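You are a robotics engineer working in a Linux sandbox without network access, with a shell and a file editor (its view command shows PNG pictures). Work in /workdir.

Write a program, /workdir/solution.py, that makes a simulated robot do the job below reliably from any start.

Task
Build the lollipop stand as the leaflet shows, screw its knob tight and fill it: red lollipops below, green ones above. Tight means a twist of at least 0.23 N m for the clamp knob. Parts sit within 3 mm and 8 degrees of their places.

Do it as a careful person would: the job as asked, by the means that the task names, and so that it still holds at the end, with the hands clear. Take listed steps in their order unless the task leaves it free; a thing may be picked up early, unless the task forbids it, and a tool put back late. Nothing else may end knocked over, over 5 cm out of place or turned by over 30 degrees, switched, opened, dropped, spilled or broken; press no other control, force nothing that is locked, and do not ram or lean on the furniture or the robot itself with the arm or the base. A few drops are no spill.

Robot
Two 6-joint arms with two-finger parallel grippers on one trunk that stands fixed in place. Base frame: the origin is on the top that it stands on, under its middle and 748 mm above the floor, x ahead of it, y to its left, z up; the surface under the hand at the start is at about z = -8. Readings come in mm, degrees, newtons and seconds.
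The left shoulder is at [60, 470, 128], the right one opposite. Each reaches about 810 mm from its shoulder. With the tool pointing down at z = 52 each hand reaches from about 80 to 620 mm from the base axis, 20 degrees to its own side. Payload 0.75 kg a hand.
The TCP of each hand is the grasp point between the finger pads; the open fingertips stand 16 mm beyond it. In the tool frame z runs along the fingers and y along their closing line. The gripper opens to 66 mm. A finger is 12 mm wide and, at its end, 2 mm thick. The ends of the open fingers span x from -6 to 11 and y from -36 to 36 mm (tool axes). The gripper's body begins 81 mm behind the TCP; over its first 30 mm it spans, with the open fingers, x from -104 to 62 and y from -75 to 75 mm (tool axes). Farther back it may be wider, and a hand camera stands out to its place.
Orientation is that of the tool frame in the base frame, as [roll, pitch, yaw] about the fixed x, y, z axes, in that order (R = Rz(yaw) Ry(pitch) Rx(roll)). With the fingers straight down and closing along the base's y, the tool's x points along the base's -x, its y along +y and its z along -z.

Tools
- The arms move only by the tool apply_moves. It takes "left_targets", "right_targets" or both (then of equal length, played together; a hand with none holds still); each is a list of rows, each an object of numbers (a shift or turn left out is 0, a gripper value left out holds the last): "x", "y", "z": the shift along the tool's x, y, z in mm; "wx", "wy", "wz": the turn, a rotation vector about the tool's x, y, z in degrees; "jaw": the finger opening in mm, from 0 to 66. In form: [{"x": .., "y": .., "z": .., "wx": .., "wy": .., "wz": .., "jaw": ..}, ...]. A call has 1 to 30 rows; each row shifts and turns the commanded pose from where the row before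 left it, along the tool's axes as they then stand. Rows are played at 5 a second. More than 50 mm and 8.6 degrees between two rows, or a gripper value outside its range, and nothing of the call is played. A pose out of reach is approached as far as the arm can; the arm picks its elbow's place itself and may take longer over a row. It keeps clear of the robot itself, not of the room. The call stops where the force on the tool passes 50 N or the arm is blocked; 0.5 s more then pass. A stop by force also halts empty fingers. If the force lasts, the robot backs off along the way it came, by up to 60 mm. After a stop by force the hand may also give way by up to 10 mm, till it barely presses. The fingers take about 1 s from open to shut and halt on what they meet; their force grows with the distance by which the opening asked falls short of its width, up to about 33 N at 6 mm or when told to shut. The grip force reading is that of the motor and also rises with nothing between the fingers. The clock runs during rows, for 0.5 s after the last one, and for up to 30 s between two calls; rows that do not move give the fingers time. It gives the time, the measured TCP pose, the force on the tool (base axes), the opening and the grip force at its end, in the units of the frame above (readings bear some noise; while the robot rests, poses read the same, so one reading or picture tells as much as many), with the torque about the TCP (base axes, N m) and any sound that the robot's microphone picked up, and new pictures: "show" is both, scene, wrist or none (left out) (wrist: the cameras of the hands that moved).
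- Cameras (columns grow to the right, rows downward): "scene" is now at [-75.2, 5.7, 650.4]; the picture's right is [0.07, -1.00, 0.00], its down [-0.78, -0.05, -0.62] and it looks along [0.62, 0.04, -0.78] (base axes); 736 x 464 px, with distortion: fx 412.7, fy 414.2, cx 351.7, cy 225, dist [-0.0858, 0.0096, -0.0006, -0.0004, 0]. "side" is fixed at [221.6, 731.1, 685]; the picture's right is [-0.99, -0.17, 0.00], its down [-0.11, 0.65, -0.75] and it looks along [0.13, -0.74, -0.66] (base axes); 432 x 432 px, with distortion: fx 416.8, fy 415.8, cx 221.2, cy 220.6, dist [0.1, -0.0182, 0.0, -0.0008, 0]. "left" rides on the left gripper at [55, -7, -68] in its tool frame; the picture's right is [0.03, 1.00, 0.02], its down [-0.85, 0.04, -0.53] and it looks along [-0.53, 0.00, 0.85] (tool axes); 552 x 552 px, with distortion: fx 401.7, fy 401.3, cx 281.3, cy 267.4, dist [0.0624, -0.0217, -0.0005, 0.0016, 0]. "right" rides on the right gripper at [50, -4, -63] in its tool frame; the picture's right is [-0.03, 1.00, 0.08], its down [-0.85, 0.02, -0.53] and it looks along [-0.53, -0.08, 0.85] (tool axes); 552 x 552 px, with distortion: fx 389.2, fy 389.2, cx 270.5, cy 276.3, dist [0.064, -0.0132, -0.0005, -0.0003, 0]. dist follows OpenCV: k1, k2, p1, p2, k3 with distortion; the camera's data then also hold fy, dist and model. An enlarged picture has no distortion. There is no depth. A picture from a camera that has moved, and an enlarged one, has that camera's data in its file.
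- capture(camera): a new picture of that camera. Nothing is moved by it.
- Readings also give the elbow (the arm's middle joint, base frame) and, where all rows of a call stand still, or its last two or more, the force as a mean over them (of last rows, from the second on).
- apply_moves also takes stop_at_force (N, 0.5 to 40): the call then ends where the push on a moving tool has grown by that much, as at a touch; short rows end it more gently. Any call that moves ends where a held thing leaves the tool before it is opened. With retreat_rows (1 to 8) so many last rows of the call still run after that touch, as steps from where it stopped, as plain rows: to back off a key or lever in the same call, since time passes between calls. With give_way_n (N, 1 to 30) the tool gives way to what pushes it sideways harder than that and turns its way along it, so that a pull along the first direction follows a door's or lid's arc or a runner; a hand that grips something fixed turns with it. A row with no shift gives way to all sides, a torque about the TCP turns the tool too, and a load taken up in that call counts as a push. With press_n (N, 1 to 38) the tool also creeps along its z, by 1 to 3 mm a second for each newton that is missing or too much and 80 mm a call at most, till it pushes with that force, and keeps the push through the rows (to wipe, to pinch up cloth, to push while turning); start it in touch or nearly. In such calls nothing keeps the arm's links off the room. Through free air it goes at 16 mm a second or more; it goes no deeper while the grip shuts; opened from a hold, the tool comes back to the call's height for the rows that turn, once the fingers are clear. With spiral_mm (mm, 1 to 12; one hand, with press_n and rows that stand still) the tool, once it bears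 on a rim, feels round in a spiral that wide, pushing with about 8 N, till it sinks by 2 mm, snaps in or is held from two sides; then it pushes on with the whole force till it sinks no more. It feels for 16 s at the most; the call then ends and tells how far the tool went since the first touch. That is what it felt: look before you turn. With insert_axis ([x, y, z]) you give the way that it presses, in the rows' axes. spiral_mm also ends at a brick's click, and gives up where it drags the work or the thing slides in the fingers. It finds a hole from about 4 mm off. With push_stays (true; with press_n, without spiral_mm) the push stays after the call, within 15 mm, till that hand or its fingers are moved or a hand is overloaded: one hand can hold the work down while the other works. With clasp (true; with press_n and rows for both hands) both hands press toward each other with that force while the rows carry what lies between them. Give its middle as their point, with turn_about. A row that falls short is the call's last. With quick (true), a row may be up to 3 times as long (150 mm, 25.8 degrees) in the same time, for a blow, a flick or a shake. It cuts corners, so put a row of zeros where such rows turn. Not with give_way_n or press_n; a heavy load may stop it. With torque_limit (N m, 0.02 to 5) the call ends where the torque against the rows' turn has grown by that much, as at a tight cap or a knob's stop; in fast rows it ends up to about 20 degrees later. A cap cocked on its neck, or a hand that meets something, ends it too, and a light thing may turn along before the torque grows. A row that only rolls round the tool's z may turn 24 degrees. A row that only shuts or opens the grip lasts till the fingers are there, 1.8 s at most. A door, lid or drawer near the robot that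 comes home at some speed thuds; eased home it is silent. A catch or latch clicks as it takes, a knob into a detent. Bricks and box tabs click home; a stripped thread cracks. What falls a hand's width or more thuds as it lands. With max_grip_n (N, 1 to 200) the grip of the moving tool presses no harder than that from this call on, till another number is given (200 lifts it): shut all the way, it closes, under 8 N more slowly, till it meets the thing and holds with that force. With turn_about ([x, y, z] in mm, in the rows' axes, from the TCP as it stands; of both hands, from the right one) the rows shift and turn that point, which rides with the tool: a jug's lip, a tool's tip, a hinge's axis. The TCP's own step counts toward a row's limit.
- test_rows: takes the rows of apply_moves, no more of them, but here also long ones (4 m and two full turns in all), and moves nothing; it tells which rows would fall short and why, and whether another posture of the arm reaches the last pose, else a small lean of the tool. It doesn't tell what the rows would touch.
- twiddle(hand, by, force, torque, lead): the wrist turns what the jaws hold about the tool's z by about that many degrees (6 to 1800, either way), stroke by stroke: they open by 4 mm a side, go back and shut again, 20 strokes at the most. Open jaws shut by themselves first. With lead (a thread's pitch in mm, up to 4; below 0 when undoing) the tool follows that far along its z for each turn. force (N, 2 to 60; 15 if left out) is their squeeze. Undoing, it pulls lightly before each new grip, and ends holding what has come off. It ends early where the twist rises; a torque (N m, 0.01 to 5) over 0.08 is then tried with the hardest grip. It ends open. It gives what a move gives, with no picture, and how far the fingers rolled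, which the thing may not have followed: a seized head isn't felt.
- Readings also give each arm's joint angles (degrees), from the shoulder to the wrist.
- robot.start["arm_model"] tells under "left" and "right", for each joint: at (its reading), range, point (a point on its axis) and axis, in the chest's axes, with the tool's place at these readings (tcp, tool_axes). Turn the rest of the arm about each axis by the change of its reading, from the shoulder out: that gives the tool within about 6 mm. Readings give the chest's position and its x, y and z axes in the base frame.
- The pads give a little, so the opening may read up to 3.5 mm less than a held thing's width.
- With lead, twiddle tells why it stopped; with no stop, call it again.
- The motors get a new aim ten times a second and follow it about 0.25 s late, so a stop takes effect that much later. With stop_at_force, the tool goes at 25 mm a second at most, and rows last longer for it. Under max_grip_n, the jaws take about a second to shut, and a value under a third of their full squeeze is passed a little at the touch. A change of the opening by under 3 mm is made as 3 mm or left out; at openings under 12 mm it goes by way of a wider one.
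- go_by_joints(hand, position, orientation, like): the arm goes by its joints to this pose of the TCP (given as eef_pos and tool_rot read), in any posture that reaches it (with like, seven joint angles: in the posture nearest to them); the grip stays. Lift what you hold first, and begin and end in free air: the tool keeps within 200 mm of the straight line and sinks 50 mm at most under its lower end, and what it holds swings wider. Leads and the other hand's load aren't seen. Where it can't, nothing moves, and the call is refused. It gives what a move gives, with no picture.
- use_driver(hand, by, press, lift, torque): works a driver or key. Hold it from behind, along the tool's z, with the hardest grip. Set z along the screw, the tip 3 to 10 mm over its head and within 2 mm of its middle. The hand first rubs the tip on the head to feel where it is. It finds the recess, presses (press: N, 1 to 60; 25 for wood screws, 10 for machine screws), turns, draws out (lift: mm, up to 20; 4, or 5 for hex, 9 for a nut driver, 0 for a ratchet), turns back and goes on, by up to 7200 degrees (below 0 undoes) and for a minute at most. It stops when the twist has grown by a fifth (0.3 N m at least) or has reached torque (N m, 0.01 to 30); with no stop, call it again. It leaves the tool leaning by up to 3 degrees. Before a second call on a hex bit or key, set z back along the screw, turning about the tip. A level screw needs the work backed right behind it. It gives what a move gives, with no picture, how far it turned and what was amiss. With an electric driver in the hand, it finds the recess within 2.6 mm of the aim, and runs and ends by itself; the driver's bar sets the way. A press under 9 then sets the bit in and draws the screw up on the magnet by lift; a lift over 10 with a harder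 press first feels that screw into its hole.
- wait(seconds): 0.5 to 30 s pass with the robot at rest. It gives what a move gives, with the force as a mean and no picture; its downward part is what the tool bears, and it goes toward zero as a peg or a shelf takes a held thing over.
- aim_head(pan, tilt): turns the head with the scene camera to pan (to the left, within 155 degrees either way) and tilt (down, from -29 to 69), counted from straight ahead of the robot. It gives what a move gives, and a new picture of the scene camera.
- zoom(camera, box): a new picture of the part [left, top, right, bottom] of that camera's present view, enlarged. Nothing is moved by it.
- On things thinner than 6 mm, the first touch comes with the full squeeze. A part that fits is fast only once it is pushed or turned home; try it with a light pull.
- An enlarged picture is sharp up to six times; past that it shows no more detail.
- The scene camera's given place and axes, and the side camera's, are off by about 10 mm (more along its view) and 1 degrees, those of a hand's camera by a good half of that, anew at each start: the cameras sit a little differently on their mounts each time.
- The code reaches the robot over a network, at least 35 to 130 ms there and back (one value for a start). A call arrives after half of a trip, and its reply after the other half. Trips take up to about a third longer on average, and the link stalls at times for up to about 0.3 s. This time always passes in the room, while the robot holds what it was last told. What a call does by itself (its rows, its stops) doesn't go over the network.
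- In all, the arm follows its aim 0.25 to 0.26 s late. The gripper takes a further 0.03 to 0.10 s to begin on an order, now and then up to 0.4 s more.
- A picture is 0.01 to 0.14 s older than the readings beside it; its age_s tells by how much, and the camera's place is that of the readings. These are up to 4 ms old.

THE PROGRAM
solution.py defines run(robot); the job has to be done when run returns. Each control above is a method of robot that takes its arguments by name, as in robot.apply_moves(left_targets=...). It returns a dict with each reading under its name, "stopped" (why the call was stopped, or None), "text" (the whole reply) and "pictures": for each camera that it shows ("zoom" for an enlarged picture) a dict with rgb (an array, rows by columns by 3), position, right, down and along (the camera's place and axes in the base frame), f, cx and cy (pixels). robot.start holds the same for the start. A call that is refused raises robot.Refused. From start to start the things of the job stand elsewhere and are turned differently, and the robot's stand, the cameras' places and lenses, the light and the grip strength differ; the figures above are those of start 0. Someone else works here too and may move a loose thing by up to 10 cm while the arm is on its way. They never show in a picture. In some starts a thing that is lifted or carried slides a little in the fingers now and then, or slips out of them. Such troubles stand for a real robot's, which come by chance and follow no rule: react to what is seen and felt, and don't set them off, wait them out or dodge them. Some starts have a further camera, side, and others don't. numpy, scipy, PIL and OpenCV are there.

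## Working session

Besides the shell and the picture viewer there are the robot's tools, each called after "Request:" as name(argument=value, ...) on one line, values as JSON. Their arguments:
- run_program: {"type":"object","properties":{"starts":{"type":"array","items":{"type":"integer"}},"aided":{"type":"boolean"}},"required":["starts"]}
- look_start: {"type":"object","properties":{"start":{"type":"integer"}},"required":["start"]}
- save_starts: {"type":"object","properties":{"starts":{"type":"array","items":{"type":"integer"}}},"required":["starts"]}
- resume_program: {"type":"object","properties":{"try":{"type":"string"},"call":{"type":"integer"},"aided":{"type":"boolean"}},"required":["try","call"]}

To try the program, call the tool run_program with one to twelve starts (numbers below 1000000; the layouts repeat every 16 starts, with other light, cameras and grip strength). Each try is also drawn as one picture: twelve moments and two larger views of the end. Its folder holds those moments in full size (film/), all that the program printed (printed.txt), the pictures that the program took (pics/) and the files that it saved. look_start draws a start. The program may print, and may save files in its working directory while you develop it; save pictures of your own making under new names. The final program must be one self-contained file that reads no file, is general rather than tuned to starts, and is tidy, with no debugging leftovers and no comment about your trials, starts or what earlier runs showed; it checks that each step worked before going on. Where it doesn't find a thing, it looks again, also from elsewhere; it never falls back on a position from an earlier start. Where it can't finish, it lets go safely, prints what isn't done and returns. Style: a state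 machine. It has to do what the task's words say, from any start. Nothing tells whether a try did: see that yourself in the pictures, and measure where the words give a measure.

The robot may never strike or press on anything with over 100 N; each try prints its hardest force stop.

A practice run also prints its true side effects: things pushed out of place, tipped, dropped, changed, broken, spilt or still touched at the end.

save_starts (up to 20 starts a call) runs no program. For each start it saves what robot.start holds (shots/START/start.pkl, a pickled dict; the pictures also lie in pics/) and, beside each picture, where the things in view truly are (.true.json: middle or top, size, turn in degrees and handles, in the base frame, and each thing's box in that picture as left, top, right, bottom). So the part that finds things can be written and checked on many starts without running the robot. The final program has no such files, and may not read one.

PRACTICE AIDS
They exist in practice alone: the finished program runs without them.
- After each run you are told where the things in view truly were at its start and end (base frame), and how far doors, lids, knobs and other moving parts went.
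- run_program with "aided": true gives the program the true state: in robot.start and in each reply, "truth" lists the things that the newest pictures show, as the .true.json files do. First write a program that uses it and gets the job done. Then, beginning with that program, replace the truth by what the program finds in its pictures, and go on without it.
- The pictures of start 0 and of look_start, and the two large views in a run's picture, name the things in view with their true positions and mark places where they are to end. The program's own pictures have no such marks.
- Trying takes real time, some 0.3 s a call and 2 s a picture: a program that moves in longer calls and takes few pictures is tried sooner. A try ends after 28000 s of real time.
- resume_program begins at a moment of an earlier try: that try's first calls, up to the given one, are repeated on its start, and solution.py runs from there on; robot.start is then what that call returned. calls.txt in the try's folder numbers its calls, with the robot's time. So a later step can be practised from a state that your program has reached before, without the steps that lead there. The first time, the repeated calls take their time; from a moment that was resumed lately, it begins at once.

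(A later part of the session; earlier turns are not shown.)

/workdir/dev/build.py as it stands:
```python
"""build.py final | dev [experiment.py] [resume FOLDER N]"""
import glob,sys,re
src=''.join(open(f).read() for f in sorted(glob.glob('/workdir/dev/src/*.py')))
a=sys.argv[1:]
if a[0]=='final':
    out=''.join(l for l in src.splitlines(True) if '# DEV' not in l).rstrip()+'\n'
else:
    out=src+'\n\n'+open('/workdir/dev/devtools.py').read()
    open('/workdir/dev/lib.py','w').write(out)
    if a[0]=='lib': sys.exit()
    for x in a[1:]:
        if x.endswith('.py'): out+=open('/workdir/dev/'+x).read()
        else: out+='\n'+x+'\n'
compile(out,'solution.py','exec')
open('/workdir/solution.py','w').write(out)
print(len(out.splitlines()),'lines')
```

```bash
cd /workdir/dev; cat src/90_job*
```

```text
# ------------------------------------------------------------------------ state machine

ORDER = ["foot", *STACK, *["red"] * 4, *["green"] * 4]      # the leaflet's steps
ROUNDS = 16     # rounds of looking and trying that one step may take
PINCH = 1.6     # how much narrower than a lollipop the fingers are set: more may crush it
STROKE = 300 * DEG      # by which the knob is turned with one grip
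TIGHT = 0.23    # N m that the task asks for


def lower_end(thing):
    return thing.outward(-STICK * Z) if thing.kind in LOLLIPOPS else thing.place


def off_seat(thing, seat):
    """How far the thing's lower end is from where it belongs."""
    return lower_end(thing) - lower_end(thing.at(seated(seat)))


def is_home(thing, seat):
    miss, rest = off_seat(thing, seat), THREAD if thing.kind == "knob" else 0
    return norm(miss[:2]) < 4 and miss[2] < rest + 4 and angle(thing.axis, Z) < 9 * DEG


def aligned(pose, seat, kind):
    """The thing's pose brought to the seat by the least turn."""
    goal = seated(seat)
    spin = turn_of(inv(goal) @ swung(pose, goal[:3, 2]))[2]
    if kind in SOCKETS:
        spin = round(spin / (90 * DEG)) * 90 * DEG
    return goal @ turn(Z * spin)


class Job:
    """Each state is a method that does its step, checks it and returns the next state."""

    def __init__(self, robot):
        self.robot, self.rig = robot, Rig(robot)
        self.survey = Survey(self.rig)
        self.calibrated = self.tight = False
        self.rounds = Counter()                 # for each step
        self.thing, self.seats = None, []       # what is being handled, and where it belongs
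        self.take = self.leave = None           # the moves planned for it
        self.tries = 0                          # to mount it as it is held
        self.twists = []                        # as read while the knob turned freely
        self.twist = 0.0                        # what the knob has borne
        self.jammed = False                     # whether the knob has got stiff too high up

    def run(self):
        state = self.calibrate
        state = getattr(self, getattr(self, "resume", "calibrate"))  # DEV
        while state:
            self.resume = state.__name__; trace("STATE", self.resume); snapshot(self); checkpoint(self)  # DEV
            try:
                state = state()
            except Exception as trouble:    # whatever it is, the hands must still be freed
                print(f"Setback in {state.__name__}: {trouble}")
                trace("SETBACK", trouble, "" if isinstance(trouble, (Setback, self.robot.Refused)) else "BUG " + traceback.format_exc().replace("\n", " | "))  # DEV
                state = self.recover if self.may_go_on() else self.give_up

    def missing(self):
        built = Counter(part.kind for part in self.survey.stand)
        return list((Counter(ORDER) - built).elements())

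    def may_go_on(self):
        step = len(self.missing()), self.tight
        self.rounds[step] += 1
        return self.rounds[step] <= ROUNDS

    # The states.

    def calibrate(self):
        """Raises the arms, and finds out where they and the cameras truly are."""
        rig = self.rig
        for arm in rig.arms:
            arm.anchor()
            raised = np.r_[arm.joints[0], PARKED[1:5], arm.joints[5]]
            arm.follow([arm.joints, raised], FAST)
            arm.follow([raised, PARKED], FAST)
        rig.things = [Body("headroom", np.eye(4))]
        calibration = Calibration(rig)
        calibration.find_marks()
        for arm in rig.arms:
            calibration.tour(arm)
        calibration.solve()
        rig.things = []
        self.survey.find_leaflet(calibration.album)
        self.calibrated = True
        return self.look

    def look(self):
        """Brings the model of the table up to date."""
        self.rig.park()
        self.survey.update()
        return self.choose if self.may_go_on() else self.give_up

    def choose(self):
        """Picks the thing for the next step."""
        survey = self.survey
        if self.leave and self.arm.load:
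            return self.replan
        if survey.built("knob") and not self.tight:
            return self.steady
        if not self.missing():
            return self.finish
        self.thing = min(survey.loose(self.missing()[0]), default=None,
                         key=lambda thing: survey.visits(thing) + len(survey.burdens(thing)))
        return self.inspect if self.thing else self.search

    def search(self):
        """Looks from elsewhere for a thing that the head does not see."""
        kind = self.missing()[0]
        if not self.survey.search(kind):
            raise Setback(f"no {kind} is to be found")
        return self.choose

    def inspect(self):
        """Takes a close look at the chosen thing."""
        self.thing = self.survey.inspect(self.thing)
        if self.thing is None:
            return self.look
        if self.thing.kind == "foot":
            self.survey.stand.append(self.thing)
            return self.choose
        return self.plan

    def plan(self):
        """Plans the thing's moves, or turns to another one that must first get out of its way."""
        survey, thing = self.survey, self.thing
        self.seats = free_seats(thing.kind, survey.stand) if thing.kind == self.missing()[0] else []
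        planner = Planner(self.rig, thing, self.seats)
        in_the_way = [other for other in survey.burdens(thing) if survey.visits(other) < 4]
        if not in_the_way:
            if plan := planner.plan():
                self.take, self.leave = plan
                return self.pick
            in_the_way = [other for other in survey.near(Crowd([thing]), [*STACK, *LOLLIPOPS], 30)
                          if other is not thing and survey.visits(other) < 2]
        if in_the_way:
            self.thing = min(in_the_way, key=survey.visits)
            return self.inspect
        if thing.kind in LOLLIPOPS and (move := planner.dragging()):
            trace("plan", thing.kind, "takes by the stick", move.cost, move.tool[:3, 2], move.site.way, move.opening)  # DEV
            self.take = self.leave = move
            return self.drag
        raise Setback(f"no hand can take the {thing.kind} where it lies")

    def pick(self):
        """Takes the thing and lifts it."""
        self.take_out()
        return self.aim if self.leave.site.seat else self.lay

    def drag(self):
        """Draws a lollipop whose head no hand can get at a little way over the table."""
        self.take_out()
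        self.let_go()
        return self.look

    def replan(self):
        """Finds a new way to mount what is held or, failing that, to lay it down."""
        self.rig.travel(self.rig.other(self.arm), PARKED)
        planner = Planner(self.rig, self.thing, self.seats)
        grasp = self.leave.grasp._replace(hold=self.arm.hold)
        self.tries += 1
        leave = (self.tries < 4 and planner.mount(grasp)) or planner.lay(grasp)
        if leave is None:
            raise Setback(f"there is no place to lay the {self.thing.kind} down")
        self.leave = leave
        return self.aim if leave.site.seat else self.lay

    def lay(self):
        """Lays the load on the table."""
        leave, arm = self.leave, self.arm
        tool = leave.site.pose @ inv(arm.hold)
        self.rig.travel(arm, arm.reach(shift(leave.site.way[-1]) @ leave.tool))
        arm.settle(shift(10 * Z) @ tool)
        arm.slide(tool, GENTLE)
        self.let_go()
        return self.look

    def aim(self):
        """Holds the load over its seat, and measures from two sides how it sits in the fingers."""
        rig, arm, leave = self.rig, self.arm, self.leave
        rig.travel(arm, arm.reach(shift(leave.site.way[-1]) @ leave.tool))
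        arm.hold = inv(arm.tool) @ self.measured(arm.carried()[0]).pose
        as_planned = norm(turn_of(self.seated_tool() @ inv(leave.tool))) < 7 * DEG
        return self.insert if as_planned else self.replan

    def insert(self):
        """Lowers the load to its seat, and checks that it is there before it is let go."""
        arm, seat = self.arm, self.leave.site.seat
        for _ in range(3):
            arm.arrive(shift((seat.depth + 5) * Z) @ self.seated_tool(), Z, 0.7)
            held = arm.carried()[0]
            pictures = self.survey.on_stand(self.glance(), held)
            found, share = fit(held, pictures, self.survey.around(), 0.7, 0.5)
            trace("glance", found.place - held.place, turn_of(found.pose @ inv(held.pose)) / DEG, share, "off", off_seat(found, seat))  # DEV
            if share < 0.35:
                return self.again("has slid in the fingers")
            arm.hold = inv(arm.tool) @ found.pose
            if norm(off_seat(found, seat)[:2]) < 0.8:
                break
        tool = self.seated_tool()
        rest = THREAD * self.thing.scale if self.thing.kind == "knob" else 0
        for height in np.linspace(seat.depth, rest - 2, math.ceil(seat.depth / 10) + 1)[1:]:
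            goal = shift(height * Z) @ tool
            arm.slide(goal, GENTLE)
            trace("down", height, arm.tool[:3, 3] - goal[:3, 3], turn_of(arm.tool @ inv(tool)) / DEG, arm.reply[arm.side + "_force"], arm.opening)  # DEV
            if not self.work_in(goal, 3.5 + max(rest - height, 0)):
                break
        found = self.measured(arm.carried()[0])
        arm.hold = inv(arm.tool) @ found.pose
        trace("seated", off_seat(found, seat), found.axis)  # DEV
        return self.release if is_home(found, seat) else self.again("did not go home")

    def release(self):
        """Lets go of the load at its seat."""
        self.let_go()
        return self.verify

    def verify(self):
        """Checks that the thing stays in its seat with the hand off it."""
        thing, seat = self.thing, self.leave.site.seat
        thing.pose = self.measured(thing).pose
        trace("mounted", thing.kind, off_seat(thing, seat), thing.axis)  # DEV
        if not is_home(thing, seat):
            site = Site(thing.pose, [(seat.depth + HOVER - off_seat(thing, seat)[2]) * Z])
            _, plan, _ = Planner(self.rig, thing, self.seats).options(site)
            if plan is None or not self.may_go_on():
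                raise Setback(f"the {thing.kind} does not sit in its place")
            self.take, self.leave = plan
            return self.pick
        if thing.kind in STACK:
            thing.pose = aligned(thing.pose, seat, thing.kind)
        self.survey.stand.append(thing)
        return self.look

    def steady(self):
        """Holds the stand by a socket, so that it cannot turn along with the knob."""
        tier, knob = (self.survey.built(kind)[0] for kind in ("large tier", "knob"))
        ghosts = [Body("turning hand", knob.pose), *self.arm.bodies(self.over_knob(0))[4:]]
        move = Planner(self.rig, tier, more=ghosts).steadying(self.rig.other(self.arm))
        if move is None:
            raise Setback("the free hand cannot hold the stand")
        self.close_on(tier, move)
        self.twists = []
        return self.unscrew if self.jammed else self.screw

    def unscrew(self):
        """Turns a jammed knob back by one stroke."""
        self.grip_knob(STROKE / 2)
        for _ in range(20):
            self.arm.roll(-STROKE / 20)
        self.jammed = False
        return self.screw

    def screw(self):
        """Turns the knob by one stroke, or till the twist rises."""
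        arm = self.arm
        self.grip_knob(-STROKE / 2)
        while arm.joints[5] < STROKE / 2:
            arm.roll(STROKE / 20)
            self.twists.append(arm.twist)
            if arm.twist > min(np.median(self.twists), 0.1) + 0.15:
                trace("stiff", np.array(self.twists[-20:]))  # DEV
                return self.tighten
        trace("stroke", np.array(self.twists[-20:]), arm.tool[:3, 3], arm.reply[arm.side + "_force"], self.rig.other(arm).tool[:3, 3])  # DEV
        if len(self.twists) > 12 * 20:
            raise Setback("the knob turns without getting tight")
        return self.screw

    def tighten(self):
        """Turns the knob on in small steps, till the twist stays well over what is asked."""
        arm, twists = self.arm, [0, 0, 0]
        friction = np.clip(np.median(self.twists), 0, 0.1)
        self.grip_knob(-STROKE / 4)
        while len(twists) < 30 and min(twists[-3:]) < 1.6 * TIGHT and twists[-1] < 2.5 * TIGHT:
            arm.roll((3 if twists[-1] < 1.6 * TIGHT else 1) * DEG)
            twists.append(arm.twist - friction)
            self.rig.other(arm).note(arm.reply); trace("twist", twists[-1], arm.joints[5] / DEG, arm.tool[:3, 3], arm.reply[arm.side + "_force"], self.rig.other(arm).tool[:3, 3], arm.reply[self.rig.other(arm).side + "_force"])  # DEV
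        arm.roll(-4 * DEG)
        self.twist = max(map(min, zip(twists, twists[1:], twists[2:])))
        return self.check_knob if self.twist > 1.2 * TIGHT else self.screw

    def check_knob(self):
        """Lets go of the stand, and checks that the knob has come down on the small tier."""
        self.open_up(self.arm)
        self.open_up(self.rig.other(self.arm))
        knob = self.survey.built("knob")[0]
        gap = off_seat(self.measured(knob), self.leave.site.seat)[2]
        trace("knob gap", gap, self.twist, len(self.twists))  # DEV
        self.jammed = gap > 3
        if self.jammed:
            raise Setback("the knob is stiff before it is down")
        print(f"The knob is tight with a twist of {self.twist:.2f} N m.")
        self.tight = True
        return self.look

    def recover(self):
        """After a setback: finds out whether the load is still held, and frees the hands."""
        if not self.calibrated:
            return self.calibrate
        if self.leave and self.arm.load and not self.arm.holds(self.leave.grasp.width):
            print(f"The {self.thing.kind} has slipped out of the fingers.")
            seat, lost = self.leave.site.seat, self.arm.carried()[0]
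            if seat and norm(off_seat(lost, seat)[:2]) < 5:
                self.arm.hold = inv(self.arm.tool) @ aligned(lost.pose, seat, lost.kind)
                return self.release
            self.arm.load = None
        self.free_hands()
        return self.look

    def finish(self):
        """The job is done, and the arms are parked."""
        print("The stand is built, tight and filled.")

    def give_up(self):
        """Lays down what is held, draws the hands back and tells what is not done."""
        self.seats = []
        for _ in range(4):
            try:
                self.free_hands()
                if self.leave and self.arm.load:
                    self.replan()
                    self.lay()
                self.rig.park()
                break
            except Exception as trouble:
                print(f"Setback in clearing the hands: {trouble}")
        print("Not done:", ", ".join(self.missing() + ["tightening the knob"] * (not self.tight)))

    # What the states share.

    @property
    def arm(self):
        return self.leave.grasp.arm

    def close_on(self, thing, move):
        """Grips the thing if it is still there.  Gives its pose in the tool frame."""
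        rig, (arm, hold, width, _) = self.rig, move.grasp
        rig.tried.append(move.tool)
        rig.travel(rig.other(arm), PARKED)
        arm.grip(move.opening)
        rig.travel(arm, arm.reach(move.tool @ shift(-BACK * Z)))
        picture = rig.picture(arm)
        found, share = fit(thing.at(move.site.pose), [picture], self.survey.around(thing),
                           (1.5, 1.5, 0), 0)
        trace("pre-grasp", found.place - thing.place, share)  # DEV
        show("pregrasp", [picture], [found])  # DEV
        if share < 0.3:
            raise Setback(f"the {thing.kind} is no longer where it was")
        arm.arrive(found.pose @ inv(hold), -move.tool[:3, 2], 1.0)
        arm.grip(width - PINCH if thing.kind in LOLLIPOPS else 0)
        trace("grip", arm.opening, width, arm.reply[arm.side + "_finger_force"])  # DEV
        if not arm.holds(width):
            arm.grip(move.opening)
            raise Setback(f"the fingers did not close on the {thing.kind}")
        miss = (inv(arm.tool) @ found.pose @ inv(hold))[:3, 3]
        return shift(miss * (1, 0, 1)) @ hold

    def take_out(self):
        """Grips the thing, and moves it along its planned way out."""
        arm = self.arm
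        arm.hold = self.close_on(self.thing, self.take)
        arm.load, self.tries = self.thing, 0
        self.survey.forget(self.thing)
        gripped = arm.tool
        for step in self.take.site.way:
            arm.slide(shift(step) @ gripped)

    def over_knob(self, height, roll=0.0):
        """The joint angles with which the hand is that far over its grip on the knob."""
        knob = self.survey.built("knob")[0]
        joints = self.arm.solve(knob.pose @ shift((24 + height) * Z) @ turn(Y * math.pi))
        if joints is None:
            raise Setback("the knob is out of reach")
        return np.r_[joints[:5], roll]

    def grip_knob(self, roll):
        """Takes a new grip on the knob, and bears down on it lightly."""
        rig, arm = self.rig, self.arm
        self.open_up(arm)
        arm.grip(self.leave.opening)
        rig.travel(arm, self.over_knob(35, roll))
        picture = rig.picture(arm)
        if not self.survey.fit_stand([picture], [self.survey.stand[0].pose], 2):
            raise Setback("the stand is no longer where it was")
        show("screw", [picture], self.survey.stand)  # DEV
        arm.arrive(arm.tool_at(self.over_knob(0, roll)), Z, 1.0)
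        arm.grip(0)
        if not arm.holds(self.leave.grasp.width):
            raise Setback("the fingers did not close on the knob")
        arm.slide(shift(-4 * Z) @ arm.tool, GENTLE)

    def seated_tool(self):
        """The tool's pose that brings the load to its seat, as it is held now."""
        hold = self.arm.hold
        return aligned(self.leave.tool @ hold, self.leave.site.seat, self.thing.kind) @ inv(hold)

    def scene(self):
        """The middle and the radius of a ball round the stand and a load over it."""
        foot = self.survey.stand[0]
        return foot.outward(105 * Z), 125 * foot.scale

    def glance(self):
        """Pictures of the stand by the head and by the free hand, from where that is."""
        return [self.rig.close_up(*self.scene(), arm) for arm in (None, self.rig.other(self.arm))]

    def measured(self, thing):
        """The thing at its seat or over it, fitted from two sides against the stand."""
        survey, arm, leave, seat = self.survey, self.arm, self.leave, self.leave.site.seat
        mouth = lower_end(thing.at(seated(seat))) + (seat.depth + 2) * Z
        points = np.vstack([np.linspace(mouth, mouth + 36 * Z, 14),
                            mouth + 12 * np.array([X, Y, -X, -Y]), landmarks(seat.bearer, 6)])
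        ghosts = arm.bodies(arm.reach(leave.tool))[2:]
        ghosts += arm.bodies(arm.reach(leave.tool @ shift(-BACK * Z)))[2:]
        pictures = survey.views(self.rig.other(arm), thing, points, self.glance(), self.scene(),
                                (12, 45), ghosts)
        pictures = survey.on_stand(pictures, thing)
        found, share = survey.refit(thing, pictures)
        trace("measured", found.place - thing.place, turn_of(found.pose @ inv(thing.pose)) / DEG if thing.kind not in LOLLIPOPS else found.axis, len(pictures), share)  # DEV
        show("measured", pictures, [found, *survey.stand])  # DEV
        if share < 0.33:
            survey.forget(thing)
            raise Setback(f"the {thing.kind} is not to be seen at its seat")
        return found

    def work_in(self, goal, lag):
        """Where the load has stuck on its way down, stirs it lightly.  Tells whether it went."""
        arm = self.arm
        for radius in (1.5, 2.5):
            if arm.tool[2, 3] - goal[2, 3] < lag:
                break
            twist = 3 * radius * DEG if self.thing.kind in SOCKETS else 0
            load = goal @ arm.hold
            poses = [nudged(load, np.r_[radius * math.cos(phase), radius * math.sin(phase), 0,
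                                        0, 0, twist * math.sin(phase)]) @ inv(arm.hold)
                     for phase in np.arange(0, 361, 45) * DEG]
            path = [arm.reach(pose, -3 * DEG) for pose in (goal, *poses, goal)]
            arm.follow([joints for joints in path if joints is not None], GENTLE)
            trace("stirred", radius, arm.tool[:3, 3] - goal[:3, 3])  # DEV
        return arm.tool[2, 3] - goal[2, 3] < lag

    def again(self, why):
        """Lifts the load off its seat for another try."""
        print(f"The {self.thing.kind} {why}.")
        seat = self.leave.site.seat
        rise = seat.depth + HOVER - off_seat(self.arm.carried()[0], seat)[2]
        self.arm.slide(shift(rise * Z) @ self.arm.tool)
        return self.replan

    def let_go(self):
        arm = self.arm
        arm.load.pose = arm.carried()[0].pose
        self.rig.things.append(arm.load)
        arm.load = None
        arm.grip(self.leave.opening)
        self.rig.withdraw(arm)

    def open_up(self, arm):
        """Frees a hand that holds on to something or is near things."""
        if arm.squeezes and not arm.load:
            arm.grip(arm.opening + 12)
        self.rig.withdraw(arm)

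    def free_hands(self):
        for arm in sorted(self.rig.arms, key=lambda arm: -arm.tool[2, 3]):
            self.open_up(arm)


def run(robot):
    robot = Recorder(robot)  # DEV
    Job(robot).run()
```

```bash
cd /workdir/dev; cat t46.py t48.py x2.py x_head.py res.sh; cat src/20_shapes.py; ls ../runs | tail -30
```

```text
import sys
from lib import *
f,side,lo,hi=sys.argv[1:5]
for n in range(int(lo),int(hi)+1):
    nm,k,r=load_call('/workdir/runs/'+f,n)
    if isinstance(r,dict) and 'left_grip_width' in r and side+'_targets' in k: print(n,len(k[side+'_targets']),'jaw' in k[side+'_targets'][0] and round(k[side+'_targets'][0]['jaw'],1),r['t'],r[side+'_eef_pos'],r[side+'_grip_width'],r[side+'_finger_force'],r[side+'_force'],r['stopped'] or '',r.get('sound') or '')
"""per lollipop hold: opening and force over the calls till release"""
import glob,re,sys,lib
from lib import *
for f in sys.argv[1:]:
    f='/workdir/runs/'+f; print('==',f); kind=None
    for l in open(f+'/trace.txt'):
        n=int(l.split()[0][1:])
        if '] plan ' in l: kind=l.split('] plan ')[1].split()[0]
        if '] grip ' in l and kind in LOLLIPOPS:
            width=float(l.split()[-2])
            if 6<width<15: continue
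            _,k,r=load_call(f,n); s='right' if 'right_targets' in k else 'left'
            r0=load_call(f,n-1)[2]; out=[]; m=n; dur=r['t']-r0['t']
            while True:
                try: nm,k,r=load_call(f,m)
                except Exception: break
                if isinstance(r,dict) and s+'_targets' in k and nm=='apply_moves':
                    if m>n and 'jaw' in k[s+'_targets'][0]: break
                    out.append('%.1f/%.1f%s'%(r[s+'_grip_width']-width,r[s+'_finger_force'],'!' if r['stopped'] else ''))
                m+=1
            print(n,kind,s[0],'%.1f'%width,'dur %.1f'%dur,' '.join(out))

SQUEEZE = 1
def snapshot(obj): pass
def run(robot):
    robot = Recorder(robot); job = Job(robot); sv = job.survey
    job.calibrate(); job.look(); job.choose(); job.inspect()
    for kind in ("red", "green"):
        job.thing = min(sv.loose(kind), key=lambda t: -Crowd([t]).gap(sv.around(t), 50) + 0.1 * norm(t.place - (300, 0, 0)))
        try:
            job.inspect()
            job.take, job.leave = Planner(job.rig, job.thing).plan()
            job.pick()
            arm = job.arm; out = []
            for cap in (1, 1.5, 2, 2.5, 3, 4, 5, 7, 10):
                arm.grip(0, max_grip_n=cap); arm.note(robot.wait(seconds=4))
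                out.append("%g: %.1f/%.1f" % (cap, arm.opening - job.take.grasp.width, arm.reply[arm.side + "_finger_force"]))
            print(kind, "%.2f" % abs(arm.hold[1, 2]), "  ".join(out))
            job.lay(); job.look()
        except Setback as e:
            print(kind, e); job.recover(); job.look()
import cv2, numpy as np
def run(robot):
    global t
    def go(row, n=1, **k):
        global t
        r = robot.apply_moves(left_targets=[row] * n, **k)
        print(row, k, round(r["t"] - t, 1), r["left_eef_pos"], r["left_grip_width"], r["left_finger_force"], r["left_force"], r["stopped"] or "")
        t = r["t"]
        return r
    ims = []
    def pic():
        ims.append(robot.zoom(camera="left", box=[150, 100, 410, 360])["pictures"]["zoom"]["rgb"][..., ::-1])
        cv2.imwrite("/workdir/dev/m.png", np.hstack([cv2.resize(i, (400, 400)) for i in ims])) or cv2.imwrite("m.png", np.hstack([cv2.resize(i, (400, 400)) for i in ims]))
    t = robot.start["t"]
#!/bin/bash
# res.sh FOLDER N [code]
cd /workdir/dev; python3 build.py dev "def run(robot):
    job = resume(robot, '$1', $2)
    $3
    job.run()"
# ------------------------------------------------------------------------------ shapes

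HEAD = 12.0             # radius of a lollipop's head
STICK = 69.5            # from the middle of the head to the end of the stick
LYING = 81 * DEG        # how far a lollipop is tipped when it lies on the table
DISC = 4.3              # thickness of a tier's disc
HUB = 26.8              # height of a tier's hub, and of the knob
SOCKET = 25.5           # height of a socket's mouth over the tier's underside
COLLAR = 38.6           # height of the foot's collar, on which the large tier rests
SLEEVE = 40.6           # height of the sleeve
THREAD = 6.5            # how far the knob is screwed down
POST = 148.0            # height of the foot with its post and stud
SOCKETS = {"large tier": [63.4 * unit(x * X + y * Y) for x in (-1, 1) for y in (-1, 1)],
           "small tier": [35.4 * way for way in (X, Y, -X, -Y)]}
STACK = {"large tier": COLLAR, "sleeve": COLLAR + HUB, "small tier": COLLAR + HUB + SLEEVE,
         "knob": COLLAR + 2 * HUB + SLEEVE}
BEARERS = {"red": "large tier", "green": "small tier"}


def hole(radius, height, sides, at=(0, 0)):
    """The dark mouth of a hole, which shows in pictures but takes up no room."""
    return lathe([(radius, height - 0.05), (radius, height + 0.05)], sides, "hole", at)


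def tier_shape(kind, radius, colour):
    solids = [lathe([(radius, 0), (radius, DISC)], 48, colour),
              lathe([(15.1, DISC), (15.1, HUB)], 24, colour), hole(8.5, HUB, 4), hole(8.5, 0, 4)]
    for place in SOCKETS[kind]:
        solids += [lathe([(6.2, DISC), (6.2, SOCKET)], 14, colour, place),
                   hole(4.3, SOCKET, 10, place)]
    return solids


def lollipop_shape(colour):
    return [lathe([(4.7, 11.4), (10, 7), (HEAD, 0), (10.5, -6.2), (2.3, -15)], 14, colour),
            lathe([(2.3, -15), (5.4, -21)], 8, colour),
            lathe([(1.7, -STICK), (1.7, -21)], 10, "white")]


def head_shape(colour):
    arc = np.arange(12, 180, 26) * DEG
    return [lathe(1.02 * HEAD * np.c_[np.sin(arc), np.cos(arc)], 14, colour)]


def finger_shape(side):
    def section(z, xs, ys):
        return [(x, side * y, z) for x in xs for y in ys]
    knuckle = section(-25, (-23, 16), (2.5, 22))
    return [Solid(section(16, (-4.5, 6.5), (0, 2)) + knuckle, margin=0.8),
            Solid(knuckle + section(-50, (-31, 26), (4, 29)) + section(-72, (-25, 20), (6, 29)),
                  margin=1.5)]


SHAPES = {
    "foot": [lathe([(61.5, 0), (61.5, 9.5), (12.8, 21.5)], 48, "red"),
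             lathe([(12.8, 21.5), (12.8, COLLAR)], 20, "red"),
             lathe([(8.1, COLLAR), (8.1, 126), (4.6, 130.5)], 4, "metal"),
             lathe([(3.7, 130.5), (3.7, POST - 1)], 10, "metal")],
    "large tier": tier_shape("large tier", 75.0, "yellow"),
    "small tier": tier_shape("small tier", 45.0, "blue"),
    "sleeve": [lathe([(13.5, 0), (13.5, SLEEVE)], 24, "white"),
               hole(8.8, 0, 16), hole(8.8, SLEEVE, 16)],
    "knob": [lathe([(14.8, 0), (14.8, 21.7), (11.8, HUB)], 24, "black"), hole(4.2, 0, 10)],
    "red": lollipop_shape("red"),
    "green": lollipop_shape("green"),
    "red head": head_shape("red"),
    "green head": head_shape("green"),
    "holder": [box((-101, 101), (-21, 21), (0, 13), "wood")]
    + [lathe([(6.6, 13), (6.6, 35.7)], 12, "white", (x, 0)) for x in (-81, -27, 27, 81)],
    "leaflet": [prism([(0, 4.7), (2.5, 3), (152.5, 263), (150, 264.7)], 210, "white", 2),
                prism([(1, 0), (194, 0), (194, 3), (1, 3)], 210),
                prism([(3, 0), (194, 0), (150, 255)], 130)],
    "table": [box((-300, 1000), (-900, 900), (-50, 0))],
    "headroom": [box((-300, 1000), (-900, 900), (0, 190)), box((450, 1000), (-900, 900), (0, 350))],
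    "room": [lathe([(51, -20), (51, 0)], 20), lathe([(46, 0), (46, 40), (38, 56)], 20),
             prism([(-32, 0), (32, 0), (18, 70), (-46, 70)], 32, margin=5),
             prism([(-46, 70), (18, 70), (-88, 600), (-152, 600)], 32, margin=20),
             box((-200, -60), (-60, 60), (640, 760), margin=50),
             box((790, 900), (-900, 900), (0, 900)), box((-300, 900), (680, 900), (0, 900)),
             box((-300, 900), (-900, -680), (0, 900))],
    "reserve": [lathe([(57, 0), (57, 45), (45, 66)], 20)],
    "mount": [box((-200, 105), (-105, 105), (-148, -128)),
              Solid([(x, y * side, z) for x, y in ((-200, 102), (56, 102), (102, 56))
                     for side in (-1, 1) for z in (-128, -118)]),
              lathe([(75, -128), (75, -50), (55, 20)], 12, margin=25)],
    "upper arm": [box((-25, 25), (-50, 50), (0, 320), margin=10),
                  box((0, 85), (-50, 50), (275, 325), margin=10)],
    "forearm": [box((-28, 28), (-50, 50), (-25, 200), margin=10),
                lathe([(45, 200), (45, 320)], 8, margin=10)],
    "hand": [box((-35, 27), (-77, 77), (-100, -69), margin=3),
             box((-42, 35), (-35, 35), (-225, -100), margin=5),
             box((-118, -40), (-25, 38), (-140, -92), margin=4)],
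    "turning hand": [lathe([(28, 5), (62, 60), (62, 95)], 12), lathe([(85, 85), (128, 110), (128, 250)], 12)],
    "camera": [box((-14, 14), (-14, 14), (-28, 0), margin=3)],
    "left finger": finger_shape(1),
    "right finger": finger_shape(-1),
}


036_start119
037_start119
038_start119
039_start119
040_start119
041_start0
041_start119
041_start124
041_start139
041_start15
041_start5
042_start119
042_start15
042_start160
042_start162
042_start164
042_start165
042_start166
042_start172
043_start119
044_start119
044_start162
046_start119
046_start148
046_start15
046_start162
046_start163
046_start166
046_start174
046_start179
```

```bash
cd /workdir/dev; cat src/80_planner.py
```

```text
# ---------------------------------------------------------------------------- planning

BACK = 55.0     # length of the straight way on which open fingers come and go
HOVER = 20.0    # how far over the post or socket a load is looked at
RESERVE = Body("reserve", np.eye(4))    # round the robot's trunk, which it takes no hand into

# Where on its axis a thing is gripped, how wide it is there, how far beyond the TCP that is, the
# tool's headings and tilts to try as it rests on the table, in degrees, and what the grip costs.
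Grip = namedtuple("Grip", "height width bite headings tilts risk", defaults=[0])
GRIPS = {
    "large tier": [Grip(18, 30.2, 8, range(0, 90, 15), (35, 28, 42, 15, 0))],
    "small tier": [Grip(18, 30.2, 7, (45, 30, 60, 0), (0, 15, 30, 42))],
    "sleeve": [Grip(27, 27.0, 5, [0], (0, 15, 30, 45, 60, 90))],
    "knob": [Grip(14, 29.6, 6, [0], (0, 15, 30, 45, 60, 90, 135))],
    **dict.fromkeys(LOLLIPOPS, [
        Grip(0, None, 9, (0, 18, -18, 36, -36), (38, 28, 47, 60, 81, *range(15, -61, -15))),
        Grip(0, None, 11.5, range(-48, 49, 12), range(-70, 111, 15), 0.25),
        Grip(0, None, 11.5, (-62, -55, 55, 62), range(-70, 111, 10), 0.5)]),
}
STICK_GRIPS = [Grip(height, 3.4, bite, [0], tilts) for height in range(-28, -60, -6)
               for bite, tilts in ((12.5, [0]), (14, (20, -20)), (15.5, (40, -40, 55, -55)))]
SOCKET_GRIP = Grip(18, 12.4, 9, (0, 25, -25, 50, -50), (45, 35, 55))

# A grasp is an arm, the thing's pose in its tool frame, and the width between its fingers.
Grasp = namedtuple("Grasp", "arm hold width risk", defaults=[0])
# A seat is a place in the frame of the part that bears it, and how deep a thing goes in there.
Seat = namedtuple("Seat", "bearer place depth")
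# A site is a thing's pose, and the shifts that lead from it into free air.
Site = namedtuple("Site", "pose way seat", defaults=[None])
# A move takes or leaves a thing at a site.
Move = namedtuple("Move", "cost grasp site tool opening")


def grasps(thing, grip, arms, place=0 * Z):
    """The ways to hold the thing with a grip on its axis or at a place beside it."""
    axes = shift(-thing.place) @ thing.pose @ turn(Z * math.atan2(place[1], place[0]))
    if thing.kind in LOLLIPOPS:
        axes = axes @ turn(-Y * LYING)
    for tilt, heading, flip in itertools.product(grip.tilts, grip.headings, (0, math.pi)):
        tool = (shift(thing.outward(place + grip.height * Z)) @ axes @ turn(Z * heading * DEG)
                @ turn(Y * (180 + tilt) * DEG) @ turn(Z * flip) @ shift(-grip.bite * Z))
        hold = inv(tool) @ thing.pose
        width = grip.width or np.ptp(thing.solids[0].corners @ hold[1, :3])
        for arm in arms:
            yield Grasp(arm, hold, width * thing.scale, grip.risk)


def free_seats(kind, stand):
    """Where on the stand a thing of that kind belongs."""
    if kind in STACK:
        return [Seat(stand[0], STACK[kind] * Z, (POST - STACK[kind]) * stand[0].scale)]
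    tier = next(part for part in stand if part.kind == BEARERS[kind])
    seats = [Seat(tier, place + (DISC + STICK) * Z, (SOCKET - DISC) * tier.scale)
             for place in SOCKETS[tier.kind]]
    return [seat for seat in seats
            if all(norm(part.place - seated(seat)[:3, 3]) > HEAD for part in stand)]


def seated(seat):
    return seat.bearer.pose @ shift(seat.place * seat.bearer.scale)


def cheapest(moves):
    return min(filter(None, moves), key=lambda move: move.cost, default=None)


def tightness(room, enough):
    return max(1 - room / enough, 0) ** 2


class Planner:
    """Finds how one thing can be taken, and how it can be brought to a seat or laid down."""

    def __init__(self, rig, thing, seats=(), more=()):
        self.rig, self.thing = rig, thing
        self.others = [other for other in (*rig.room[1:], *rig.things, *more) if other is not thing]
        self.obstacles = {arm: Crowd(self.others + rig.other(arm).bodies(PARKED))
                          for arm in rig.arms}
        self.grasps = [grasp for grip in GRIPS[thing.kind] for grasp in grasps(thing, grip, rig.arms)]
        self.goals = [Site(seated(seat), [(seat.depth + HOVER) * Z], seat) for seat in seats]
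        self.mounts = {}

    def rate(self, grasp, site):
        """The move at the site with that grasp, or None if the arm cannot make it."""
        arm, tool, path = grasp.arm, site.pose @ inv(grasp.hold), []
        if tool[2, 2] > 0:
            return None
        for step in (0 * Z, -BACK * tool[:3, 2], *site.way, site.way[-1] / 2):
            path.append(arm.reach(shift(step) @ tool, 2 * DEG))
            if path[-1] is None or abs(path[-1] - path[0]).max() > 50 * DEG:
                return None
        strain = grasp.risk + 0.7 * tightness(min(map(arm.leeway, path)), 14 * DEG)
        strain += 0.5 * sum(norm((tool - old)[:3] / (0.5, 0.5, 0.5, 12)) < 1 for old in self.rig.tried)
        beneath, moves = Crowd([self.thing.at(site.pose), self.rig.table, RESERVE]), []
        spares = [(18, strain), (9, strain + 0.15)]
        if norm(tool[:2, 3]) < 100:     # fingers that are wide open keep farther from the trunk
            spares.append((62 - grasp.width, strain + 0.2))
        if grasp.width < 5:             # a stick, which a finger may nudge
            spares.append((5, strain + 0.5))
        for spare, cost in spares:
            hand = Crowd(arm.bodies(path[0], grasp.width + spare)[:4], -BACK * tool[:3, 2])
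            own = hand.gap(beneath, 3)
            room = hand.gap(self.obstacles[arm], 7) if own > 0.2 else 0
            if room > 0.2:
                cost += 0.4 * tightness(own, 3) + tightness(room, 7)
                moves.append(Move(cost, grasp, site, tool, grasp.width + spare))
            if room == 7:
                break
        if not moves:
            return None
        *limbs, upper_arm = arm.bodies(path[0], grasp.width)
        room = Crowd(limbs[:4]).gap(Crowd([upper_arm]), 7)
        for a, b in zip([0 * Z, *site.way], site.way):
            swept = Crowd([limb.at(shift(a) @ limb.pose) for limb in limbs], b - a)
            room = swept.gap(self.obstacles[arm], room)
        move = cheapest(moves)
        return move._replace(cost=move.cost + tightness(room, 7)) if room > 0.2 else None

    def best(self, grasp, sites):
        """The cheapest move at any of the sites, with the thing turned about its axis at will."""
        best, spins = None, range(0, 360, 90 if self.thing.kind in SOCKETS else 15)
        for spin, site in itertools.product(spins, sites):
            turned = site._replace(pose=site.pose @ turn(Z * spin * DEG))
            best = cheapest([best, self.rate(grasp, turned)])
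            if best and best.cost < 0.05:
                break
        return best

    def mount(self, grasp):
        """The move that brings the thing to a seat with that grasp, or None."""
        screws = self.thing.kind != "knob" or grasp.hold[2, 2] < -0.999
        if id(grasp) not in self.mounts:
            self.mounts[id(grasp)] = self.best(grasp, self.goals) if screws else None
        return self.mounts[id(grasp)]

    def options(self, site):
        """The moves that take the thing at the site, and the cheapest pair that mounts it."""
        takes, best, least = [], None, math.inf
        for grasp in self.grasps:
            if least < 0.25 or any(take.cost < 1.5 * grasp.risk for take in takes):
                break
            if take := self.best(grasp, [site]):
                takes.append(take)
                mount = take.cost < least and self.mount(grasp)
                if mount and take.cost + mount.cost < least:
                    best, least = (take, mount), take.cost + mount.cost
        return sorted(takes, key=lambda take: take.cost), best, least

    def steadying(self, arm):
        """The move by which the arm holds the thing, a tier, by a socket, or None."""
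        return cheapest(self.rate(grasp, Site(self.thing.pose, [0 * Z]))
                        for place in SOCKETS[self.thing.kind]
                        for grasp in grasps(self.thing, SOCKET_GRIP, [arm], place))

    def dragging(self):
        """The move that draws the thing, a lollipop, by its stick to where it is freer, or None."""
        thing, others = self.thing, Crowd(self.others)

        def freedom(way):
            return min(Crowd([thing.at(shift(part * way) @ thing.pose)]).gap(others, 35) / part
                       for part in (0.2, 0.4, 0.7, 1))

        ways = sorted((put(turn(Z * heading * DEG), 35 * X + Z) for heading in range(0, 360, 20)),
                      key=freedom, reverse=True)
        takes = (self.best(grasp, [Site(thing.pose, [Z])]) for grip in STICK_GRIPS
                 for grasp in grasps(thing, grip, self.rig.arms))
        return cheapest(self.rate(take.grasp, take.site._replace(way=[way]))
                        for take in filter(None, takes) for way in ways[:4])

    def way_out(self):
        """Straight up, or first out from under whatever is not to be moved."""
        fixed = Crowd([other for other in self.others if other.kind not in LOLLIPOPS])
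        for length, heading in itertools.product((0, 15, 30, 45, 60, 80), range(0, 360, 30)):
            aside = put(turn(Z * heading * DEG), length * X)
            raised = self.thing.at(shift(aside + 6 * Z) @ self.thing.pose)
            if Crowd([raised], 45 * Z).gap(fixed, 5) > (4 if length else 0.01):
                return [aside + Z, aside + 50 * Z] if length else [50 * Z]
        return [50 * Z]

    def spots(self, slant=0, count=400):
        """Sites on the table with free room round them, first near its middle.

        A lollipop may be off its lying pose by up to that slant, and then topples a little."""
        others, kind = Crowd(self.others), self.thing.kind
        for ease in np.linspace(0, 1, count):
            tip = 0 if self.thing.axis[2] > -0.5 else 90 * DEG
            if kind in LOLLIPOPS:
                tip = LYING + slant * RANDOM.uniform(-0.5, 1)
            place = [250, 0, 0] + RANDOM.uniform(-1, 1, 3) * (130 + 40 * ease, 200 + 200 * ease, 0)
            pose = turn(Z * RANDOM.uniform(0, 2 * math.pi)) @ turn(Y * tip)
            body = resting(self.thing.at(shift(place) @ pose), self.rig.level + 1.5)
            room = 55 - 35 * ease
            if Crowd([body], 200 * Z).gap(others, room) >= room:
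                yield Site(body.pose, [40 * Z])

    def lay(self, grasp):
        """A move that lays the thing down as it is held, or None."""
        sites = itertools.chain(*(self.spots(slant * DEG, 200) for slant in (0, 30, 80)))
        return cheapest(itertools.islice(filter(None, (self.best(grasp, [site]) for site in sites)), 6))

    def plan(self):
        """A move that takes the thing and one that mounts it or lays it down better, or None."""
        takes, direct, cost = self.options(Site(self.thing.pose, self.way_out()))
        best, least, tried = direct, cost - 0.5, 0
        for site in self.spots():
            if not takes or least < takes[0].cost + 0.3 + 0.05 * tried:
                break
            for take in (takes[0], takes[RANDOM.integers(len(takes))]):
                if lay := self.best(take.grasp, [site]):
                    onward = min(self.options(site)[2], 3) if self.goals else 0
                    if take.cost + lay.cost + onward < least:
                        best, least = (take, lay), take.cost + lay.cost + onward
                    tried += 1
                    break
            tried += 0.25
        if takes and not best and (lay := self.lay(takes[0].grasp)):
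            best = takes[0], lay
        trace("plan", self.thing.kind, "takes", len(takes), "direct", cost, "tried", tried, *([*[(m.grasp.arm.side, round(m.cost, 2), m.site.pose[:3, 3].round(), m.tool[:3, 2]) for m in best], "axis", best[0].grasp.hold[:3, 2], "width", best[0].grasp.width, "way", *best[0].site.way] if best else []))  # DEV
        return best
```

```bash
cd /workdir/dev; export OMP_NUM_THREADS=1; python3 build.py lib; python3 t48.py 046_start179 046_start163 046_start15 046_start162 046_start166 2>&1 | cut -c1-260 | head -90
```

```text
== /workdir/runs/046_start179
161 red l 23.1 dur 1.7 0.1/10.1 0.1/9.6 0.1/9.6 0.1/10.1 0.1/10.2
782 red r 23.8 dur 1.0 -0.1/5.5 -0.1/5.0 -0.1/4.9 -0.1/5.2 -0.2/5.4 -0.2/5.3 -0.2/5.4 -0.2/5.4 -0.2/5.1 -0.2/5.2 -0.2/5.4 -0.2/5.2 -0.2/6.1
840 red l 23.6 dur 1.2 -0.8/5.4 -0.8/5.7 -0.8/5.7 -0.8/6.1 -0.8/5.6 -0.8/5.8 -0.8/5.5 -0.8/5.9 -0.8/5.7 -0.8/5.8 -0.8/5.4
916 red l 23.6 dur 1.1 -0.5/4.4 -0.5/4.8 -0.5/4.6 -0.5/4.0 -0.5/4.3 -0.5/4.3 -0.5/4.8
947 red l 23.8 dur 1.0 -0.1/5.6 -0.1/5.2 -0.1/5.1 -0.1/5.8 -0.1/5.5 -0.1/5.3 -0.1/5.7 -0.1/5.1 -0.1/5.4 -0.1/5.8 -0.1/5.1 -0.1/5.8 -0.1/5.9 -0.1/5.5 -0.1/5.4 -0.1/5.5 -0.1/5.5 -0.1/5.3 -0.2/5.0
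1026 red l 3.3 dur 1.8 -1.1/4.3 -1.1/4.0
1052 red l 23.8 dur 1.0 -1.5/0.0
1077 red r 23.8 dur 1.2 -1.2/0.2
1102 red l 23.6 dur 1.2 -1.0/5.6 -1.0/5.3 -1.0/5.9 -1.0/5.5 -1.0/6.5 -1.0/5.7
1134 red r 23.6 dur 1.0 -0.7/4.1 -0.7/4.3 -0.7/5.0 -0.7/4.5 -0.7/4.3 -0.7/4.7 -0.7/4.4 -0.7/4.1 -0.7/4.1 -0.7/4.3 -0.7/4.3 -0.7/4.9 -0.7/4.3 -0.7/4.2 -0.7/4.4 -0.7/4.4 -0.7/4.9 -0.7/4.2 -0.7/4.6 -0.7/4.5
1200 green l 23.9 dur 1.7 0.1/7.2 0.1/7.6 -0.1/7.1 -0.1/6.6 -0.1/7.1 -0.1/7.1 -0.1/6.9 -0.1/7.0 -0.1/7.2 0.1/7.1 0.1/7.8
1252 green r 23.6 dur 1.2 -0.4/3.6 -0.4/3.9 -0.4/3.6 -0.4/4.5 -0.4/4.3 -0.4/4.2 -0.4/3.6 -0.4/3.9 -0.4/4.4 -0.4/4.1 -0.4/4.1 -0.4/3.9 -0.4/3.4 -0.4/4.3 -0.4/4.1 -0.4/4.5 -0.4/3.8 -0.4/3.9 -0.4/4.0
1316 green l 23.1 dur 1.2 0.1/10.6 0.0/10.0 0.0/11.0 0.0/10.1 0.0/10.2 0.0/10.6 0.0/10.2 0.0/10.0 0.0/10.7 0.0/10.4 0.0/10.7 0.0/9.9 0.0/11.1 0.0/10.4 0.0/10.5 0.0/10.3 0.0/10.2 0.0/10.7 -0.2/10.5 0.0/9.8 -0.2/9.8
1375 green r 23.8 dur 1.3 -0.1/5.1 -0.1/5.0 -0.1/5.0 -0.1/4.9 -0.1/4.6 -0.1/5.2 -0.1/4.8 -0.1/4.8 -0.1/4.8 -0.1/4.3 -0.1/5.1 -0.1/4.8 -0.1/4.9 -0.1/5.3 -0.1/5.4 -0.1/4.7 -0.1/4.9 -0.1/5.1 -0.1/5.1 -0.1/4.9 -0.1/4.6 -0.1/5.0 -0.1/4.7 -0.1/5.0 -0.1/4.6
== /workdir/runs/046_start163
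160 red r 23.8 dur 1.1 -0.5/7.9 -0.7/7.9 -0.7/8.0 -0.7/7.8 -0.7/7.6
811 red l 23.9 dur 1.5 -0.2/9.6 -0.2/9.8 -0.2/9.6 -0.2/10.1 -0.2/10.0
841 red l 23.6 dur 1.0 -1.1/6.1 -1.3/5.1 -1.3/5.8 -1.3/5.6 -2.6/1.5! -2.6/1.7 -2.6/1.6 -2.6/1.8 -2.6/1.4 -2.6/1.5 -2.6/2.2 -2.8/0.8 -3.0/0.0
896 red r 23.6 dur 1.0 -1.1/10.9 -1.5/1.4! -1.5/1.3 -1.5/1.6 -1.5/1.4 -1.5/1.1 -1.5/1.5 -1.5/1.3 -1.5/1.3 -1.5/1.3 -1.5/1.6 -1.5/0.9
958 red l 23.1 dur 1.6 0.2/10.0 0.2/10.0 0.2/10.5 0.2/10.5 0.2/10.3 0.2/10.6 0.2/10.2 0.2/10.3 0.2/9.9 0.2/10.1 0.2/10.6 0.2/9.7 0.2/10.4 0.2/9.3 0.2/10.5
1027 red l 23.9 dur 1.7 -0.1/8.6 -0.1/8.7 -0.1/8.4 -0.1/9.2 -0.1/8.7 -0.1/8.6 -0.1/8.8 -0.1/9.0 -0.1/8.3 -0.1/8.0 -0.1/8.9 -0.1/9.2 -0.1/9.1 -0.1/9.1
1099 red r 3.3 dur 1.0 -0.6/5.4 -0.6/5.2
1143 red r 25.9 dur 0.9 -2.4/27.7 -3.4/24.6! -3.4/24.5 -3.4/24.5
== /workdir/runs/046_start15
779 red l 24.4 dur 1.0 -2.6/27.2 -2.0/0.1! -2.0/0.1 -2.0/0.0 -2.0/0.0 -2.0/0.0
802 red l 24.6 dur 1.0 -1.5/0.0
825 red l 23.7 dur 1.2 -1.6/0.1
850 red l 23.7 dur 1.2 -1.3/1.8 -1.6/0.0 -1.6/0.1 -1.6/0.1 -1.6/0.1 -1.6/0.1
== /workdir/runs/046_start162
160 red r 25.6 dur 1.1 -0.3/4.4 -0.5/3.7 -0.5/3.5 -0.5/4.0 -0.5/3.8 -0.5/3.4 -0.5/3.4 -0.5/3.2
706 red r 26.1 dur 1.0 -0.9/2.2 -0.9/3.3 -0.9/3.0 -0.9/2.2 -0.9/3.0 -0.9/2.9 -0.9/2.9 -0.9/3.5
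765 red l 26.1 dur 0.9 -2.5/3.7 -2.5/3.7 -2.5/3.8 -2.5/3.5 -2.5/3.7 -2.5/3.7 -2.5/3.5 -2.5/3.5 -2.5/2.9 -2.5/3.4 -2.5/3.6 -2.5/3.1 -2.5/3.3 -2.5/3.7 -2.5/3.4 -2.5/3.3 -2.5/3.1
821 red l 26.1 dur 1.0 -1.0/1.9 -1.0/0.9 -1.0/1.1 -1.0/1.6 -1.0/1.5 -1.0/1.2 -1.0/1.3 -1.0/1.2 -1.0/1.6 -1.0/1.7 -1.0/1.6 -1.0/1.6 -1.0/1.0 -1.0/1.6 -1.0/1.5 -1.0/1.3 -1.0/1.5 -1.0/1.5 -1.0/1.5 -1.0/1.0 -1.0/1.3 -1.0/1.1 -1.0/1.2 -1.0/1.2 -1.0/1.3 -1.0/1.4 -1.
932 red l 26.4 dur 1.0 -1.8/0.1
954 red l 25.6 dur 0.9 -2.0/0.1
980 red l 26.1 dur 0.9 -1.5/0.0
1004 red l 25.6 dur 1.1 -1.9/0.1
1028 red l 26.4 dur 1.0 -1.6/0.0
1048 red l 25.6 dur 0.9 -1.9/0.4
1071 red l 25.6 dur 1.0 -1.2/2.5 -1.2/2.3 -1.2/2.5 -1.2/2.0 -1.2/2.3 -1.2/2.3 -1.2/2.4
1109 red r 26.4 dur 1.2 -1.2/0.0
== /workdir/runs/046_start166
160 green r 23.0 dur 1.0 -1.0/12.4 -0.7/7.3 -0.7/7.5 -0.7/7.6 -0.7/7.5
771 red l 23.2 dur 1.6 -0.2/7.8 -0.2/7.7 -0.2/7.7 -0.2/7.5 -0.2/7.6 -0.2/7.4 -0.2/7.2 -0.2/7.3 -0.2/7.5 -0.2/7.9 -0.2/7.5 -0.2/7.4 -0.2/7.5 -0.2/7.3 -0.2/7.2 -0.2/7.5 -0.2/7.1 -0.2/7.8 -0.2/7.4 -0.2/7.4
840 red r 23.0 dur 1.5 -0.7/8.7 -0.7/6.7 -0.7/6.9 -0.7/7.2 -0.7/7.4 -0.7/6.5 -0.7/7.2 -0.7/7.2 -0.7/7.0 -0.7/6.6 -0.7/7.4 -0.7/6.8 -0.7/7.2
905 red r 3.3 dur 1.0 -0.4/7.1 -0.4/7.1
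930 red l 23.2 dur 1.5 -0.5/10.6 -0.5/9.6 -0.5/10.8 -0.5/9.9 -0.5/9.7 -0.5/10.2 -0.5/9.9 -0.5/9.9 -0.5/10.0 -0.5/9.9 -0.5/9.8 -0.5/10.0 -0.5/9.9
983 red l 23.2 dur 1.7 -0.2/9.8 -0.2/8.6 -0.2/10.0 -0.2/9.1 -0.2/9.8 -0.2/9.5 -0.2/9.7
1041 red r 23.0 dur 1.0 -1.4/11.8 -0.7/6.0 -0.7/6.2 -0.7/6.4 -0.7/6.4 -0.7/6.0 -0.7/6.5 -0.7/6.2 -0.7/6.1 -0.7/6.3 -0.7/6.3 -0.7/6.1 -0.7/6.2 -0.7/6.4 -0.7/6.0 -0.7/6.6 -0.7/6.3 -0.7/5.8 -0.7/6.1
1102 green l 23.0 dur 1.5 -1.8/4.1 -2.8/27.5! -2.8/27.5 -2.8/27.4 -2.8/27.5 -2.8/27.7 -2.8/27.5 -2.8/28.0 -2.8/27.7 -2.8/27.3 -2.8/27.8 -2.8/27.5 -2.8/27.4 -2.8/28.2 -2.8/27.6 -2.8/26.9 -2.8/27.2 -2.8/27.7
1162 green r 23.0 dur 1.1 -1.0/6.6 -0.7/7.0 -0.7/7.7 -0.7/7.2 -0.7/7.0 -0.7/7.4 -0.7/7.7 -0.7/7.3 -0.7/6.9 -0.7/6.4 -0.7/7.3 -0.7/7.1 -0.7/7.5 -0.7/6.6
1222 green r 23.0 dur 1.0 -1.0/12.1 -2.8/27.3! -2.8/27.6 -2.8/28.0 -2.8/28.1 -2.8/28.1 -2.8/28.0 -2.8/27.8 -3.2/28.0 -3.2/27.9 -3.2/27.8
1282 green r 23.0 dur 1.2 -1.0/6.2 -2.5/28.7! -2.5/28.1 -2.5/28.6 -2.5/28.2 -2.5/28.9 -2.5/29.1 -2.5/28.2 -2.5/28.1 -2.5/28.1 -2.5/28.1
```

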